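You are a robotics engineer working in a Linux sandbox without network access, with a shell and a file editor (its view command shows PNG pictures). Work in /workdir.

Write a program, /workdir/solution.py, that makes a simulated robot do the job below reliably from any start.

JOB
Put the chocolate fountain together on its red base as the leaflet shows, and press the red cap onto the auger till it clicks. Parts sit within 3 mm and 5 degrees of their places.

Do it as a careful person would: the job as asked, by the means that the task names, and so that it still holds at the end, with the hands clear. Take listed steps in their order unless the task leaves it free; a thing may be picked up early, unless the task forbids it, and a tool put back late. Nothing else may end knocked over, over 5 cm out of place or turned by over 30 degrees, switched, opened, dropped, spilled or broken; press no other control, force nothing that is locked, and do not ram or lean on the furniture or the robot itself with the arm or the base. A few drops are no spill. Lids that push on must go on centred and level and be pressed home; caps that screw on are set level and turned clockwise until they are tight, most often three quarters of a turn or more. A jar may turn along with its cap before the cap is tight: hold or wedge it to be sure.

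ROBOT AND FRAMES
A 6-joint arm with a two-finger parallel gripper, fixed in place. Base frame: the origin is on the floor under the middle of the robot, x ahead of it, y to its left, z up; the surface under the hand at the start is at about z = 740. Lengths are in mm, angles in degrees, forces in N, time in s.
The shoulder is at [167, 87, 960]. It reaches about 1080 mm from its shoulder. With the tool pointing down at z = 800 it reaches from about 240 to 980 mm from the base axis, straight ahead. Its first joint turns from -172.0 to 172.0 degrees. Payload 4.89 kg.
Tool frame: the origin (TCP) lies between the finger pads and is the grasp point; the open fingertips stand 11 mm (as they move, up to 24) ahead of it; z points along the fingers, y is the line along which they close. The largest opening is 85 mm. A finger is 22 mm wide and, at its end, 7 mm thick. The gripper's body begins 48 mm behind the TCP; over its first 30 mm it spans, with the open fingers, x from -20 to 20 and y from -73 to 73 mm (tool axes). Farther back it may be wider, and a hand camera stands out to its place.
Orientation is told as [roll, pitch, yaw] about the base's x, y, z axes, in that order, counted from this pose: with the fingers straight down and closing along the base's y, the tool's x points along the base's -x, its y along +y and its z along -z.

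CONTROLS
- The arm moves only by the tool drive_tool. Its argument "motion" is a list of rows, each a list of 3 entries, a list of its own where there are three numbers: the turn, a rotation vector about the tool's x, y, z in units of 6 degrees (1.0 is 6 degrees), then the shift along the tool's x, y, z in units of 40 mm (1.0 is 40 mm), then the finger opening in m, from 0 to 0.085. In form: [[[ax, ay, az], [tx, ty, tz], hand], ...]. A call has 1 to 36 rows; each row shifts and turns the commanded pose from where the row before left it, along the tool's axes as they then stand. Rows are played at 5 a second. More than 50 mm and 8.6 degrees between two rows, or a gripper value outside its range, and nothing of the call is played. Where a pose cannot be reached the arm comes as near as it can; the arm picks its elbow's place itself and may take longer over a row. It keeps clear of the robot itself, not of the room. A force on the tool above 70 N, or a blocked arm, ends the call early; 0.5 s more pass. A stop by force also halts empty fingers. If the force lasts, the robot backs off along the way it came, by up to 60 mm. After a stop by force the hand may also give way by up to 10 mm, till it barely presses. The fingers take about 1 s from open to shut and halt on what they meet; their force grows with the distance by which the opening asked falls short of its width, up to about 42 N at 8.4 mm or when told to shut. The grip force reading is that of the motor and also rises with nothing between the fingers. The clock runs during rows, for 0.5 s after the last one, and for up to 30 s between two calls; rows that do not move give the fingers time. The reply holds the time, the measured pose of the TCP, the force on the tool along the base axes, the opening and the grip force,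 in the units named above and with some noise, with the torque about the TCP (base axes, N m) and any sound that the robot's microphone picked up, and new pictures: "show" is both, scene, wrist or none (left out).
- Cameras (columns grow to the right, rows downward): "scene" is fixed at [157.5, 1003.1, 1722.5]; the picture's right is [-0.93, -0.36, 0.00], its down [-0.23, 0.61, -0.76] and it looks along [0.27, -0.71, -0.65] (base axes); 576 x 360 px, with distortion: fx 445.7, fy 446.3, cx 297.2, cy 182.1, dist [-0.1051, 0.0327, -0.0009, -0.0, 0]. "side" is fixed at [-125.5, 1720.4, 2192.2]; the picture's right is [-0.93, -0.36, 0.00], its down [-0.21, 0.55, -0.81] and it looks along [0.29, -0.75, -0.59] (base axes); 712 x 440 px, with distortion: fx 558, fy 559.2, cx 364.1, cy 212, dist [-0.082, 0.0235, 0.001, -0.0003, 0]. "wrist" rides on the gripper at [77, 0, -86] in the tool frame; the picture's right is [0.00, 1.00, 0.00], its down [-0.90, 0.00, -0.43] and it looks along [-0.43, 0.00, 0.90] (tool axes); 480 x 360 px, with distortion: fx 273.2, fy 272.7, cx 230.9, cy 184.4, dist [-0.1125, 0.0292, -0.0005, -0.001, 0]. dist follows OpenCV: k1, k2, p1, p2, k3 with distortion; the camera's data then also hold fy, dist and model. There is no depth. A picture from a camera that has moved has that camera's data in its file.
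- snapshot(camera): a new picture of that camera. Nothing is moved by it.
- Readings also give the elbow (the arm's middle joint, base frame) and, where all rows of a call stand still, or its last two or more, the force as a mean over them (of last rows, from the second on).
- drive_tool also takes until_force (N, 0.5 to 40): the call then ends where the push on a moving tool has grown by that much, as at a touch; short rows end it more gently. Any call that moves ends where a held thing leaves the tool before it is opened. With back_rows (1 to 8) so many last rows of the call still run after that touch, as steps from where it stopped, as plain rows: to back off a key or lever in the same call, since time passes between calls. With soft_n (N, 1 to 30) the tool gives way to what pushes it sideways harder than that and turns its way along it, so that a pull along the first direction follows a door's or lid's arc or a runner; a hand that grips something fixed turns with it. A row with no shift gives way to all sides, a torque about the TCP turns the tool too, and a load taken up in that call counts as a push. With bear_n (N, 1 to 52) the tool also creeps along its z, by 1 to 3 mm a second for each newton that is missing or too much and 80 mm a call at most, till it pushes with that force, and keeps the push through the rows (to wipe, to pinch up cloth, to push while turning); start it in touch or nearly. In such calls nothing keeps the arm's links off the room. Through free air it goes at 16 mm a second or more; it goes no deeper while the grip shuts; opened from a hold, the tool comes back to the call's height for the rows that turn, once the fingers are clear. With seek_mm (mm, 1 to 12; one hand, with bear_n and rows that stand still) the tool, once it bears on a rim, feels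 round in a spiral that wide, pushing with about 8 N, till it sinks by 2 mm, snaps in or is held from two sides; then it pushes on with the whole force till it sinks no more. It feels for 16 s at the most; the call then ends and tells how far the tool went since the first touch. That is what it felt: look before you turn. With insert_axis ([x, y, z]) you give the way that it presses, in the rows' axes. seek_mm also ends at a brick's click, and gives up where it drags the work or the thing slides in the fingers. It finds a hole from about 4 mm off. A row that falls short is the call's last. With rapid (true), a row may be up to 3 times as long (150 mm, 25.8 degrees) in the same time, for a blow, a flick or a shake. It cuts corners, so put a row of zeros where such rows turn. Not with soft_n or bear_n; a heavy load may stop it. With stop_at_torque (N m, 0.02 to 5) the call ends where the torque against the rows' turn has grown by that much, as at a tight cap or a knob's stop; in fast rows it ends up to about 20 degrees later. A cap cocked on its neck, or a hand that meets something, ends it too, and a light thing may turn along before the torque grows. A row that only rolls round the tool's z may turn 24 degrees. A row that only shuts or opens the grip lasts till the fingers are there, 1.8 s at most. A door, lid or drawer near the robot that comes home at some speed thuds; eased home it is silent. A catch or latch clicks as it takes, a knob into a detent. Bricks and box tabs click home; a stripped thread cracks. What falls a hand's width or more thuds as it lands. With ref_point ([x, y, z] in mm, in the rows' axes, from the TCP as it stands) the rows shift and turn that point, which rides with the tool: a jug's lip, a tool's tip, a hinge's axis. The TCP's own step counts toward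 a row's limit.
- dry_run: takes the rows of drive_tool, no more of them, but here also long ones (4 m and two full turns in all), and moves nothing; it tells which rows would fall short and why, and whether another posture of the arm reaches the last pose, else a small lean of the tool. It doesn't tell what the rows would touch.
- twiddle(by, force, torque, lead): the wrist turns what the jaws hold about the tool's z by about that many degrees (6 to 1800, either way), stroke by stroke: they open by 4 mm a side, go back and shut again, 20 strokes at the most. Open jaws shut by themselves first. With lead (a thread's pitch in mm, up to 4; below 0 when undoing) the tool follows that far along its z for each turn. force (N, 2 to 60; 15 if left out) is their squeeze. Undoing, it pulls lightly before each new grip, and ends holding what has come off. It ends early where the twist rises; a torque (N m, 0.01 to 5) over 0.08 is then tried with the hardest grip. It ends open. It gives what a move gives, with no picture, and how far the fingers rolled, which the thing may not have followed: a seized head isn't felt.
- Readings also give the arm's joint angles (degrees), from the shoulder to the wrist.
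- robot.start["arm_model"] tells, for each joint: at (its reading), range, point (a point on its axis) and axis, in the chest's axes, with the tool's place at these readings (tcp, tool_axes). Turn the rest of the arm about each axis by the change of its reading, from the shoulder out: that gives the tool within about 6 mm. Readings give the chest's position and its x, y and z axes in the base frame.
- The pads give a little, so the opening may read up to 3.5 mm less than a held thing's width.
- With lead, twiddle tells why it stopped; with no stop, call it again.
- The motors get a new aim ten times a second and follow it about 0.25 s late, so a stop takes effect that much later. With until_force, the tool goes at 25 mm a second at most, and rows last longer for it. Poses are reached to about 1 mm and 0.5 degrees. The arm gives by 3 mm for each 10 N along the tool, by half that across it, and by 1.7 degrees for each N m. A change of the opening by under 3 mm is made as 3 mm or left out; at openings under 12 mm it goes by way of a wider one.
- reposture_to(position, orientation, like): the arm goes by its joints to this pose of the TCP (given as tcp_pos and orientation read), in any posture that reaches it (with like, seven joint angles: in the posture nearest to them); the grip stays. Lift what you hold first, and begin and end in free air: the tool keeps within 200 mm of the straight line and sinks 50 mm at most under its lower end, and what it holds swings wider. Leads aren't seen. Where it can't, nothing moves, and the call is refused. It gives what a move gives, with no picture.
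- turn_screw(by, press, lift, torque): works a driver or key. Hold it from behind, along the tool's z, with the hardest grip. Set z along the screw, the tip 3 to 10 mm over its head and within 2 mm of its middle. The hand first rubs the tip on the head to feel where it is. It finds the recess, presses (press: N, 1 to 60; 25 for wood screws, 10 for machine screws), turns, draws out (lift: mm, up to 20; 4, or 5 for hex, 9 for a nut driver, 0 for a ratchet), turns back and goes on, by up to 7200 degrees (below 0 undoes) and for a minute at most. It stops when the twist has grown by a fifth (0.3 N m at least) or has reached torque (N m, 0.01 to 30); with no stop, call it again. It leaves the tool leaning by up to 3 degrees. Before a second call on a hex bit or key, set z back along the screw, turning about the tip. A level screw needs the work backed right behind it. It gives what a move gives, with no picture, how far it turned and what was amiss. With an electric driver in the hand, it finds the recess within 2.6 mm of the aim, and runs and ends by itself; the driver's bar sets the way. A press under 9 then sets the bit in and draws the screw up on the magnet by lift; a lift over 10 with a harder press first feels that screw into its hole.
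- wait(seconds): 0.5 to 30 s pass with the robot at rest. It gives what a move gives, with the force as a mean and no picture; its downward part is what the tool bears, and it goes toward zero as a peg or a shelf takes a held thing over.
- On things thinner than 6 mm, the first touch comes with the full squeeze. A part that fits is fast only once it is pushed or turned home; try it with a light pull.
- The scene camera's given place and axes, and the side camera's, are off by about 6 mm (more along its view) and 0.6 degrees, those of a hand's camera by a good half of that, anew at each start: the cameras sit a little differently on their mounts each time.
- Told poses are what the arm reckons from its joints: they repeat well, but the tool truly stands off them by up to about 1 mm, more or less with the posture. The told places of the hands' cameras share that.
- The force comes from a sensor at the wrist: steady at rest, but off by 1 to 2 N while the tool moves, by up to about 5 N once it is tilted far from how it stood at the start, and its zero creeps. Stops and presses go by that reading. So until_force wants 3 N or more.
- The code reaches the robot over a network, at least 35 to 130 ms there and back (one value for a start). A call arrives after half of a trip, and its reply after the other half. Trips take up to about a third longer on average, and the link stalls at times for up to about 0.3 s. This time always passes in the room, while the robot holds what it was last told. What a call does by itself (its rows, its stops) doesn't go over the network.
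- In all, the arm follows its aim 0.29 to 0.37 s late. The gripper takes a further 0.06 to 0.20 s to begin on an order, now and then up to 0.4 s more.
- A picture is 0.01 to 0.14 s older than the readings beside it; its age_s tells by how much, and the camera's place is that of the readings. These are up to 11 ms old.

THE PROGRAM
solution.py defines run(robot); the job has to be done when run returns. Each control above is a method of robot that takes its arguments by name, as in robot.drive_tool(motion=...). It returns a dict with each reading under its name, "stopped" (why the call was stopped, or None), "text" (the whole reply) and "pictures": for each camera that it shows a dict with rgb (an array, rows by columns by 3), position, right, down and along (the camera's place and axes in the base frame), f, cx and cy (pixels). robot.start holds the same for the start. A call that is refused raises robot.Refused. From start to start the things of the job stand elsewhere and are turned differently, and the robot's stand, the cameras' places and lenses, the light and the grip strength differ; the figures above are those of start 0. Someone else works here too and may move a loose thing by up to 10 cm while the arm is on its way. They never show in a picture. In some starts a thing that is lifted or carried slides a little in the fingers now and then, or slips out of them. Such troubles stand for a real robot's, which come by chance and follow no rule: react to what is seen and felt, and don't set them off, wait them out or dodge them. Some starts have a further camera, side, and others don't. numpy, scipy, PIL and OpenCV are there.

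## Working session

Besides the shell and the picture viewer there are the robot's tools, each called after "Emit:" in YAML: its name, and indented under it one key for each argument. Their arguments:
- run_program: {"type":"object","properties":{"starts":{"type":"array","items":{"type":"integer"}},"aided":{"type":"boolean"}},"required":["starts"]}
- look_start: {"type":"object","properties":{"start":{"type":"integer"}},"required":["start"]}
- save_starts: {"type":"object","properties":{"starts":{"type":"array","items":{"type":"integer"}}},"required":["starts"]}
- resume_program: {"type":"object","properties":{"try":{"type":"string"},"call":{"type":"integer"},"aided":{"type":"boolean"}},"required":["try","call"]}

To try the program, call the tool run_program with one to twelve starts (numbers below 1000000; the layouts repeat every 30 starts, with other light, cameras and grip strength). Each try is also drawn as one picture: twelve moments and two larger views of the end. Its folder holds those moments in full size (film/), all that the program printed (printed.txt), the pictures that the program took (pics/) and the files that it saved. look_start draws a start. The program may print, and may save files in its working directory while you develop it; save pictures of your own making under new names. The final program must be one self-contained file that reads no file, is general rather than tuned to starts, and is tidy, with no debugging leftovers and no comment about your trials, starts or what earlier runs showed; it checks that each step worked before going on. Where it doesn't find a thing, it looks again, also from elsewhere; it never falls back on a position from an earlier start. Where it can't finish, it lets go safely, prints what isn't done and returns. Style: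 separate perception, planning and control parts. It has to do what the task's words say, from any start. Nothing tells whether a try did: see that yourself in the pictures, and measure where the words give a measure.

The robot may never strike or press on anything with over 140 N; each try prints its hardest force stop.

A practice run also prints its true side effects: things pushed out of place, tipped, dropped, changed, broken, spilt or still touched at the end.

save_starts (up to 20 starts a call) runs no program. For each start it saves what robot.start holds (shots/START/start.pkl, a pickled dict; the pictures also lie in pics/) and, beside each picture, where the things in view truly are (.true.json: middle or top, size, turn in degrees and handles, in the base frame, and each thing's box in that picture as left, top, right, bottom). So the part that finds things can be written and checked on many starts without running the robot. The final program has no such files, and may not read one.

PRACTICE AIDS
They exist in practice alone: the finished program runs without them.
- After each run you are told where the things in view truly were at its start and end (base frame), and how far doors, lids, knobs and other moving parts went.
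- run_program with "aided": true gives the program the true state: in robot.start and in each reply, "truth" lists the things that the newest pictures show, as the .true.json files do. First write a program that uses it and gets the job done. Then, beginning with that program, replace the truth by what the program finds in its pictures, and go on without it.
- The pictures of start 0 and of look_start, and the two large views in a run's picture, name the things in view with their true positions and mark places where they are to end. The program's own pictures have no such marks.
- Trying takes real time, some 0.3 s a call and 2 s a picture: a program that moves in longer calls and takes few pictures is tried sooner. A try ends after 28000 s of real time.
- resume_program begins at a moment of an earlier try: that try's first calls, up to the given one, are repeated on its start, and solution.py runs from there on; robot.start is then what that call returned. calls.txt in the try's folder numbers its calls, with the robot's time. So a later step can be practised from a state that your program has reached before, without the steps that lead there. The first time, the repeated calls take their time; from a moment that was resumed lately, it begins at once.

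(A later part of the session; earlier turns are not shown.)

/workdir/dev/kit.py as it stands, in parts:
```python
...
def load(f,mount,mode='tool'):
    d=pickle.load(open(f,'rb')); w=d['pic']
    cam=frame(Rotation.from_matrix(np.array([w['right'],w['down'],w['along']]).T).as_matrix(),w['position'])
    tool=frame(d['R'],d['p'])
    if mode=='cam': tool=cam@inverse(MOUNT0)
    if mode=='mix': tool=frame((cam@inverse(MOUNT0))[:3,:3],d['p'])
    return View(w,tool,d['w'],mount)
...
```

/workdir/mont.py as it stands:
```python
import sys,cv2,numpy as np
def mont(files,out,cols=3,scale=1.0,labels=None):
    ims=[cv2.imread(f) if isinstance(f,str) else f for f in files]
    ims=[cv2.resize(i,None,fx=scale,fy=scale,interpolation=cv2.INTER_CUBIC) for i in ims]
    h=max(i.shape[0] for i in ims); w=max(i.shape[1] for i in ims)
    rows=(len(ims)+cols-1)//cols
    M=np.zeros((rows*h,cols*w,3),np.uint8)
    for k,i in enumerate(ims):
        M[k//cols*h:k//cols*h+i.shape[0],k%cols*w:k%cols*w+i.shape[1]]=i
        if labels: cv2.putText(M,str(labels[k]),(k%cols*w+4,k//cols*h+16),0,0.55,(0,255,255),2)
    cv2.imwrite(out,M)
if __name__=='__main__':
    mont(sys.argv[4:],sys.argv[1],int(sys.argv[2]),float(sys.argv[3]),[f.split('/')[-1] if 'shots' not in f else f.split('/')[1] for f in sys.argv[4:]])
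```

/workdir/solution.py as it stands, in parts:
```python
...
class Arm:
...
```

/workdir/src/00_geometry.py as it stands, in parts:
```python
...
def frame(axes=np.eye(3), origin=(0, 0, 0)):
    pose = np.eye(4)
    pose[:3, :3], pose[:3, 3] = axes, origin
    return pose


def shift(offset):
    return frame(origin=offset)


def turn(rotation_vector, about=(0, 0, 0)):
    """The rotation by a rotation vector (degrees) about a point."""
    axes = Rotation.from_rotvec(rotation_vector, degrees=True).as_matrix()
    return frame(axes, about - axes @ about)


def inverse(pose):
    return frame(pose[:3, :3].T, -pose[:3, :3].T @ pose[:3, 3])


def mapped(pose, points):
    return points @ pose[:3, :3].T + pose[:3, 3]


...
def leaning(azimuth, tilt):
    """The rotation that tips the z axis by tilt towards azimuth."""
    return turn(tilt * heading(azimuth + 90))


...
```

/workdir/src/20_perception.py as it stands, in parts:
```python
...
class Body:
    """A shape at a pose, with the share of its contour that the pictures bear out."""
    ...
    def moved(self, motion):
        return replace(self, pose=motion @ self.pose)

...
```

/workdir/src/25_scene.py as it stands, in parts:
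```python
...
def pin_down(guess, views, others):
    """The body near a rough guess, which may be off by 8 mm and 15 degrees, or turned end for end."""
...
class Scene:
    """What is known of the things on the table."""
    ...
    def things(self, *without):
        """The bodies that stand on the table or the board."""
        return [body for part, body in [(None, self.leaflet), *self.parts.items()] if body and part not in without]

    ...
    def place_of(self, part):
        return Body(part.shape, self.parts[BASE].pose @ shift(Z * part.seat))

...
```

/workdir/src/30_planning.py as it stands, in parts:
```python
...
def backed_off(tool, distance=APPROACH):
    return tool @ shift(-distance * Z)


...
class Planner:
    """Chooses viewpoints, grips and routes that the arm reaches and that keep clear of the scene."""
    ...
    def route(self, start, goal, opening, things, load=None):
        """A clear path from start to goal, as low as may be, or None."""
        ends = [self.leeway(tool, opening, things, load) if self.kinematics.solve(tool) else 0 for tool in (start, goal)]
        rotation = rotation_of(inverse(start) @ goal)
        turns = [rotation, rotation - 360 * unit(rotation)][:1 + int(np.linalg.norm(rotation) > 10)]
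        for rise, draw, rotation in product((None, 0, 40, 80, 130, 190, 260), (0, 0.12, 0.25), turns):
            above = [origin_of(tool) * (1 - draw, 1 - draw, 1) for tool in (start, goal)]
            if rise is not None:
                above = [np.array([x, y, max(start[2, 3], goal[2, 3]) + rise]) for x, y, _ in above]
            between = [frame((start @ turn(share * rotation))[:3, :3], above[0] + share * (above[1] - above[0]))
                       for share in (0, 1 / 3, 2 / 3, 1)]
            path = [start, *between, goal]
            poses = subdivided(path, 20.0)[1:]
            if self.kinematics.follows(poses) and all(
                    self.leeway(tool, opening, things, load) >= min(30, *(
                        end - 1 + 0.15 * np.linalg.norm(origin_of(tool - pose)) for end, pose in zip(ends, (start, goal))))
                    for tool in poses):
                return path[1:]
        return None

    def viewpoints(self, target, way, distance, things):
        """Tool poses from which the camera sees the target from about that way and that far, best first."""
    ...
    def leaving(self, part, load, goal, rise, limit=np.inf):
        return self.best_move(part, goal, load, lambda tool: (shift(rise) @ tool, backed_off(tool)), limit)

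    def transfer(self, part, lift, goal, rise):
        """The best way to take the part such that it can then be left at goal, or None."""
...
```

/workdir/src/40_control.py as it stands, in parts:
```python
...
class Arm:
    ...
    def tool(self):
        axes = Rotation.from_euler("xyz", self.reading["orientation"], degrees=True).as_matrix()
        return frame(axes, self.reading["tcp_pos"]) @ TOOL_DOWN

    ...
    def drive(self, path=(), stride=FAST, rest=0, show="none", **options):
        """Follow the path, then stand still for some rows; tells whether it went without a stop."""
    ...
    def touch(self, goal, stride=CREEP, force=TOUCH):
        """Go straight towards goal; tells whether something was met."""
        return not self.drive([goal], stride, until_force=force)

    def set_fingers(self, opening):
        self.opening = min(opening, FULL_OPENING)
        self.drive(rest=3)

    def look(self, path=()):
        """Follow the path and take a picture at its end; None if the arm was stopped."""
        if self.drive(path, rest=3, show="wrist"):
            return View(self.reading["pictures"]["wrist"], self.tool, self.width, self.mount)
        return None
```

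```bash
cd /workdir && python - <<'E'
s=open('src/30_planning.py').read()
s=s.replace('''        for rise, draw, rotation in product((None, 0, 40, 80, 130, 190, 260), (0, 0.12, 0.25), turns):''','''        rises, draws = (None, 0, 40, 80, 130, 190, 260), (0, 0.12, 0.25)
        for growth, rise, draw, rotation in product((0.15, 0), rises, draws, turns):''').replace('end - 1 + 0.15 *','0.8 * end + growth *')
open('src/30_planning.py','w').write(s)
E
cat > build.sh <<'E'
#!/bin/sh
# build.sh [extra files]: concatenates src/*.py (and dev extras) into solution.py
cd /workdir && cat src/*.py "$@" > solution.py && python -m py_compile solution.py && rm -rf __pycache__
E
chmod +x build.sh
cat > dev/debug.py <<'E'


import pickle, time
np.set_printoptions(precision=2, suppress=True, linewidth=200)
_n = [0, 0]
_TRUTH = {}
def log(*a):
    open('log.txt', 'a').write(' '.join(str(round(x, 2)) if isinstance(x, float) else str(x) for x in a) + '\n')
_STD = ('text','truth','pictures','t','tcp_pos','orientation','force','torque','grip_width','grasp_force','joint angles','elbow','chest position','chest axes','mean force','stopped')
class Spy:
    def __init__(self, robot): self.robot, self.start, self.Refused = robot, robot.start, robot.Refused
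    def __getattr__(self, name):
        def call(**k):
            d = getattr(self.robot, name)(**k); _n[0] += 1
            ex = {a: b for a, b in d.items() if a not in _STD and not a.startswith('joints allow') and not a.startswith('stopped')}
            opt = {a: b for a, b in k.items() if a not in ('motion', 'show')}
            log('   #%d' % _n[0], d.get('t'), len(k.get('motion', ())), opt or '', d.get('tcp_pos'), d.get('orientation'), 'F', d.get('force'), 'w', d.get('grip_width'), (d.get('stopped') or '')[:110], ex or '')
            for t in d.get('truth') or (): _TRUTH[t['name']] = t
            if d.get('pictures'):
                pickle.dump({a: b for a, b in d.items() if a != 'text'}, open('p%03d.pkl' % _n[0], 'wb'))
            return d
        return call
E
cat > dev/e7.py <<'E'
def run(robot):
    robot=Spy(robot); arm=Arm(robot); sc=Scene()
    arm.mount.pose=frame(np.array(MP)[:3,:3],np.array(MP)[:3,3])
    sc.board=Body(BOARD,shift((704,32,740))@turn(-2*Z)); sc.leaflet=Body(LEAFLET,shift((882,26,740)))
    sc.parts[BASE]=Body(BASE_SHAPE,shift((659.2,33.1,749)))
    for p in ORDER[1:-1]: sc.parts[p]=sc.place_of(p)
    sc.parts[CAP]=Body(CAP_SHAPE,shift((788.2,-4.3,760))@leaning(-119.5,90)@shift(-14*Z))
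    P=Planner(dict(ST),sc,arm.mount); arm.set_fingers(85)
    def go(t,load=None,without=()): return P.route(arm.aim,t,arm.opening if not load else 22,sc.things(*without),load)
    V=[]
    for az,ze in ((-119,40),(61,40)):
        t=next(P.viewpoints(sc.parts[CAP].middle,mapped(leaning(az,ze),Z),170,sc.things())); V.append(arm.look(go(t)))
    b=sc.parts[CAP]=pin_down(sc.parts[CAP],V,sc.things(CAP)); log(b.middle,b.axis,b.support)
    g=sc.place_of(CAP).moved(shift(5*Z)); m=P.transfer(CAP,40*Z,g,20*Z); arm.set_fingers(36)
    arm.look(go(m.before)); arm.touch(m.tool,5); arm.set_fingers(0); load=b.moved(inverse(arm.tool)); log('load',load.axis,load.middle); arm.look()
    arm.drive([m.after],SLOW); l=P.leaving(CAP,load,g,20*Z); arm.look(go(l.before,load,[CAP]))
    def gap(): log('gap',(arm.tool@load.pose)[2,3]-960)
    arm.touch(shift(-6*Z)@l.tool,1.0,4); gap(); arm.look()
    arm.set_fingers(29); arm.look(); arm.look([backed_off(arm.aim)])
    arm.set_fingers(0); top=shift((659.2,33.1,749+239+24))@TOOL_DOWN
    arm.look(go(shift(30*Z)@top)); arm.touch(top,1.0,4); log('top',arm.tool[2,3]-top[2,3])
    for k in range(40):
        arm.drive([shift(-1*Z)@arm.aim],rest=1); arm.aim=shift(-1*Z)@(arm_aim if k else shift(Z)@arm.aim); arm_aim=arm.aim
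        if arm.reading['force'][2]>48 or 'click' in arm.reading['text']: break
    log(arm.reading['text'])
    arm.drive([shift(40*Z)@top],SLOW); arm.set_fingers(85)
    for az,ze in ((180,60),(90,60)):
        t=next(P.viewpoints(g.middle,mapped(leaning(az,ze),Z),170,sc.things())); arm.look(go(t))
E
python - <<'E'
import pickle
M=pickle.load(open('/workdir/dev/mounts.pkl','rb')); st=pickle.load(open('/workdir/shots/7/start.pkl','rb'))
open('/workdir/dev/e7.py','a').write('MP=%r\nST=%r\n'%(M[7].tolist(),{k:st[k] for k in('arm_model','chest position')}))
E
./build.sh dev/debug.py dev/e7.py
```

```text
(no output)
```

Emit:
resume_program:
  try: "007_start7"
  call: 134
  aided: true

```text
start 7: the program ran to its end; ended at 320 s after 48 calls; force stops 0; side effects: none; picture: runs/009_start7/film.png
truly, at the start (base frame, mm): fountain base middle [659.0, 33.0, 793.0], turned -92.0 degrees; fountain basin middle [627.0, 256.0, 767.0], turned -170.0 degrees; auger middle [803.0, 154.0, 825.0], turned -92.0 degrees; fountain tower middle [806.0, 234.0, 820.0], turned -92.0 degrees; large tier middle [649.0, -316.0, 764.0], turned -103.0 degrees; middle tier middle [561.0, -122.0, 764.0], turned -22.0 degrees; small tier middle [775.0, -271.0, 764.0], turned -92.0 degrees; fountain crown middle [748.0, -172.0, 760.0], turned 94.0 degrees; auger cap middle [788.0, -4.0, 760.0], turned -149.0 degrees
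truly, at the end (base frame, mm): fountain base middle [659.0, 33.0, 793.0], turned -92.0 degrees; fountain basin middle [659.0, 33.0, 829.0], turned -169.0 degrees; auger middle [659.0, 33.0, 895.0], turned -92.0 degrees; fountain tower middle [659.0, 33.0, 886.0], turned -92.0 degrees; large tier middle [659.0, 33.0, 872.0], turned -102.0 degrees; middle tier middle [659.0, 33.0, 900.0], turned -22.0 degrees; small tier middle [659.0, 33.0, 927.0], turned -92.0 degrees; fountain crown middle [660.0, 32.0, 960.0], turned 99.0 degrees; auger cap middle [659.0, 33.0, 974.0], turned -63.0 degrees; dark draining board middle [704.0, 32.0, 754.0], turned -92.0 degrees; fountain leaflet middle [978.0, 26.0, 873.0], turned -90.0 degrees
```

```bash
cd /workdir && cut -c1-260 runs/009_start7/log.txt && python -c "
from mont import mont
import pickle,glob
F=sorted(glob.glob('runs/009_start7/p*.pkl'))
mont([pickle.load(open(f,'rb'))['pictures']['wrist']['rgb'][:,:,::-1].copy() for f in F],'v/a.png',4,1,[f[-8:-4] for f in F])"
```

```text
   #1 215.0 3  [658.8, 33.8, 1080.1] [-0.1, 0.0, 0.0] F [-0.2, -0.3, -0.1] w 85.0  
   #2 219.3 17  [821.9, -46.5, 828.7] [34.6, -6.8, 1.9] F [1.6, 0.5, 1.4] w 85.0  
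   #3 225.3 25  [814.6, -13.5, 841.5] [-19.4, -21.2, -88.9] F [-1.1, -0.9, 1.3] w 85.0  
[786.49  -3.04 760.4 ] [-0.49 -0.87  0.02] 0.58
   #4 228.1 3  [814.6, -13.5, 841.6] [-19.4, -21.2, -88.9] F [-1.3, -1.1, 1.0] w 36.4  
   #5 235.7 33  [802.1, -15.7, 833.9] [15.2, 1.2, 60.9] F [-0.4, -0.5, 1.4] w 36.4  
   #6 238.8 12 {'until_force': 5.0} [788.2, -9.3, 780.4] [15.2, 1.2, 60.9] F [0.2, -0.3, 1.1] w 36.4  
   #7 240.6 3  [788.2, -9.3, 780.6] [15.2, 1.2, 60.9] F [0.1, -0.4, 1.3] w 21.7  
load [1. 0. 0.] [-5.06 -0.89 20.59]
   #8 241.9 3  [788.2, -9.3, 780.6] [15.2, 1.2, 60.9] F [0.0, -0.3, 1.2] w 21.7  
   #9 243.4 4  [788.6, -9.1, 821.2] [15.2, 1.2, 60.9] F [-0.3, -0.1, 0.2] w 21.7  
   #10 251.9 36  [658.6, 12.7, 1004.2] [-120.1, 89.8, 146.0] F [3.1, -1.0, 4.2] w 21.7  
   #11 252.8 1  [658.5, 12.7, 1004.3] [-121.0, 89.8, 145.1] F [3.0, -0.8, 4.1] w 21.7  
   #12 258.5 26 {'until_force': 4} [658.7, 12.5, 982.0] [-123.0, 89.8, 143.1] F [3.6, -0.9, 5.4] w 21.7 stopped in row 25: the force on the tool changed by as much as was asked; the commanded pose now lies on the r 
gap 2.98
   #13 259.8 3  [658.6, 12.5, 982.0] [-123.1, 89.8, 143.0] F [3.2, -0.8, 5.2] w 21.7  
   #14 261.4 3  [658.6, 12.5, 982.1] [-124.8, 89.8, 141.3] F [3.3, -0.9, 4.9] w 28.3  
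   #15 262.7 3  [658.6, 12.5, 982.1] [-125.3, 89.8, 140.8] F [3.4, -1.1, 5.1] w 28.3  
   #16 264.4 5  [654.2, -42.0, 982.1] [-123.2, 89.8, 142.9] F [3.4, -0.4, 4.9] w 28.3  
   #17 266.4 3  [654.2, -41.9, 982.1] [-122.7, 89.8, 143.4] F [3.6, -0.5, 4.8] w 0.0  
   #18 272.6 27  [660.2, 33.5, 1041.6] [-0.2, 0.3, 0.0] F [-0.6, 0.3, -0.1] w 0.0  
   #19 279.5 30 {'until_force': 4} [660.1, 33.3, 1013.7] [-0.2, 0.3, 0.0] F [0.0, -0.3, 0.8] w 0.0 stopped in row 30: the force on the tool changed by as much as was asked; the commanded pose now lies on the r 
top 1.7
   #20 280.6 2  [660.1, 33.3, 1013.7] [-0.2, 0.2, 0.0] F [0.1, 0.1, 3.6] w 0.0  
   #21 281.7 2  [660.2, 33.2, 1013.6] [-0.2, 0.2, 0.0] F [-0.1, -0.1, 5.5] w 0.0  
   #22 282.9 2  [660.4, 33.2, 1013.6] [-0.2, 0.2, 0.0] F [-0.6, 0.2, 7.1] w 0.0  
   #23 284.0 2  [660.2, 33.2, 1013.2] [-0.2, 0.1, 0.0] F [-0.4, 0.2, 8.7] w 0.0  
   #24 285.1 2  [660.3, 33.2, 1013.2] [-0.2, 0.1, 0.0] F [-0.5, 0.3, 8.8] w 0.0  
   #25 286.2 2  [659.9, 32.8, 1013.1] [-0.2, 0.0, 0.0] F [-0.3, 0.6, 10.7] w 0.0  
   #26 287.4 2  [660.2, 33.5, 1013.0] [-0.3, 0.0, 0.0] F [-0.4, -0.5, 13.1] w 0.0  
   #27 288.5 2  [660.0, 33.1, 1012.9] [-0.3, -0.1, 0.0] F [-0.2, 0.0, 15.2] w 0.0  
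   #28 289.6 2  [660.3, 33.3, 1012.8] [-0.3, -0.1, 0.0] F [-0.7, -0.3, 17.1] w 0.0  
   #29 290.7 2  [660.2, 32.8, 1012.7] [-0.3, -0.1, 0.0] F [-0.3, 0.1, 19.9] w 0.0  
   #30 291.8 2  [660.8, 33.8, 1012.6] [-0.3, -0.2, 0.0] F [-0.7, -0.1, 21.7] w 0.0  
   #31 293.0 2  [660.7, 33.3, 1012.4] [-0.3, -0.1, 0.0] F [-0.8, -0.1, 23.5] w 0.0  {'heard': 'snap'}
   #32 294.1 2  [660.4, 33.6, 1012.5] [-0.3, -0.2, 0.0] F [-0.5, -0.3, 25.7] w 0.0  
   #33 295.2 2  [660.4, 33.0, 1012.6] [-0.3, -0.2, 0.0] F [-0.8, 0.3, 27.6] w 0.0  
   #34 296.3 2  [660.3, 33.3, 1012.6] [-0.3, -0.2, 0.0] F [-0.6, -0.7, 29.9] w 0.0  
   #35 297.5 2  [660.3, 33.3, 1012.6] [-0.3, -0.2, 0.0] F [-0.5, -0.1, 30.0] w 0.0  
   #36 298.6 2  [660.4, 33.5, 1012.5] [-0.1, -0.2, 0.0] F [-0.9, -0.4, 34.0] w 0.0  
   #37 299.7 2  [660.7, 33.4, 1012.5] [-0.1, -0.2, 0.0] F [-0.8, -0.3, 36.2] w 0.0  
   #38 300.9 2  [660.7, 33.4, 1012.5] [-0.1, -0.2, 0.0] F [-1.1, -0.4, 36.1] w 0.0  
   #39 302.0 2  [660.8, 33.5, 1012.5] [-0.1, -0.3, 0.0] F [-1.3, -0.6, 38.3] w 0.0  
   #40 303.1 2  [661.4, 33.3, 1012.3] [-0.1, -0.3, 0.0] F [-1.2, -0.2, 42.3] w 0.0  
   #41 304.2 2  [661.4, 33.3, 1012.3] [-0.1, -0.3, 0.0] F [-1.4, -0.4, 42.6] w 0.0  
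   #42 305.4 2  [661.2, 33.3, 1012.2] [-0.1, -0.4, 0.0] F [-1.7, -0.2, 46.6] w 0.0  
   #43 306.5 2  [661.2, 33.3, 1012.2] [-0.1, -0.4, 0.0] F [-1.5, -0.1, 46.2] w 0.0  
   #44 307.6 2  [661.4, 33.3, 1012.2] [-0.2, -0.4, 0.0] F [-1.4, 0.4, 50.6] w 0.0  
t: 307.6
tcp_pos: [661.4, 33.3, 1012.2]
orientation: [-0.2, -0.4, 0.0]
force: [-1.4, 0.4, 50.6]
torque: [-0.03, 0.29, 0.03]
grip_width: 0.0
grasp_force: 25.5
joint angles: [-9.6, 15.4, 0.0, 92.0, 107.8, 90.1, -9.6]
elbow: [172.0, -12.0, 1370.0]
joints allow a turn about the tool's z of: [180.0, -160.0]
chest position: [-0.9, 0.1, 960.3]
chest axes: [[1.0, 0.0, 0.0012], [0.0, 1.0, 0.0], [-0.0012, 0.0, 1.0]]
   #45 309.7 7  [658.9, 33.1, 1051.2] [0.2, -0.2, 0.0] F [-0.2, -0.4, 0.2] w 0.0  
   #46 312.3 3  [659.0, 33.1, 1051.1] [0.2, -0.2, 0.0] F [-0.3, -0.4, -0.1] w 85.0  
   #47 315.9 14  [629.8, 36.9, 1059.5] [-3.2, -45.9, 3.6] F [1.2, 1.4, 0.5] w 85.0  
   #48 320.1 17  [714.4, 91.6, 1007.4] [-60.9, 9.6, -10.6] F [-2.8, -1.4, 1.5] w 85.0  
```

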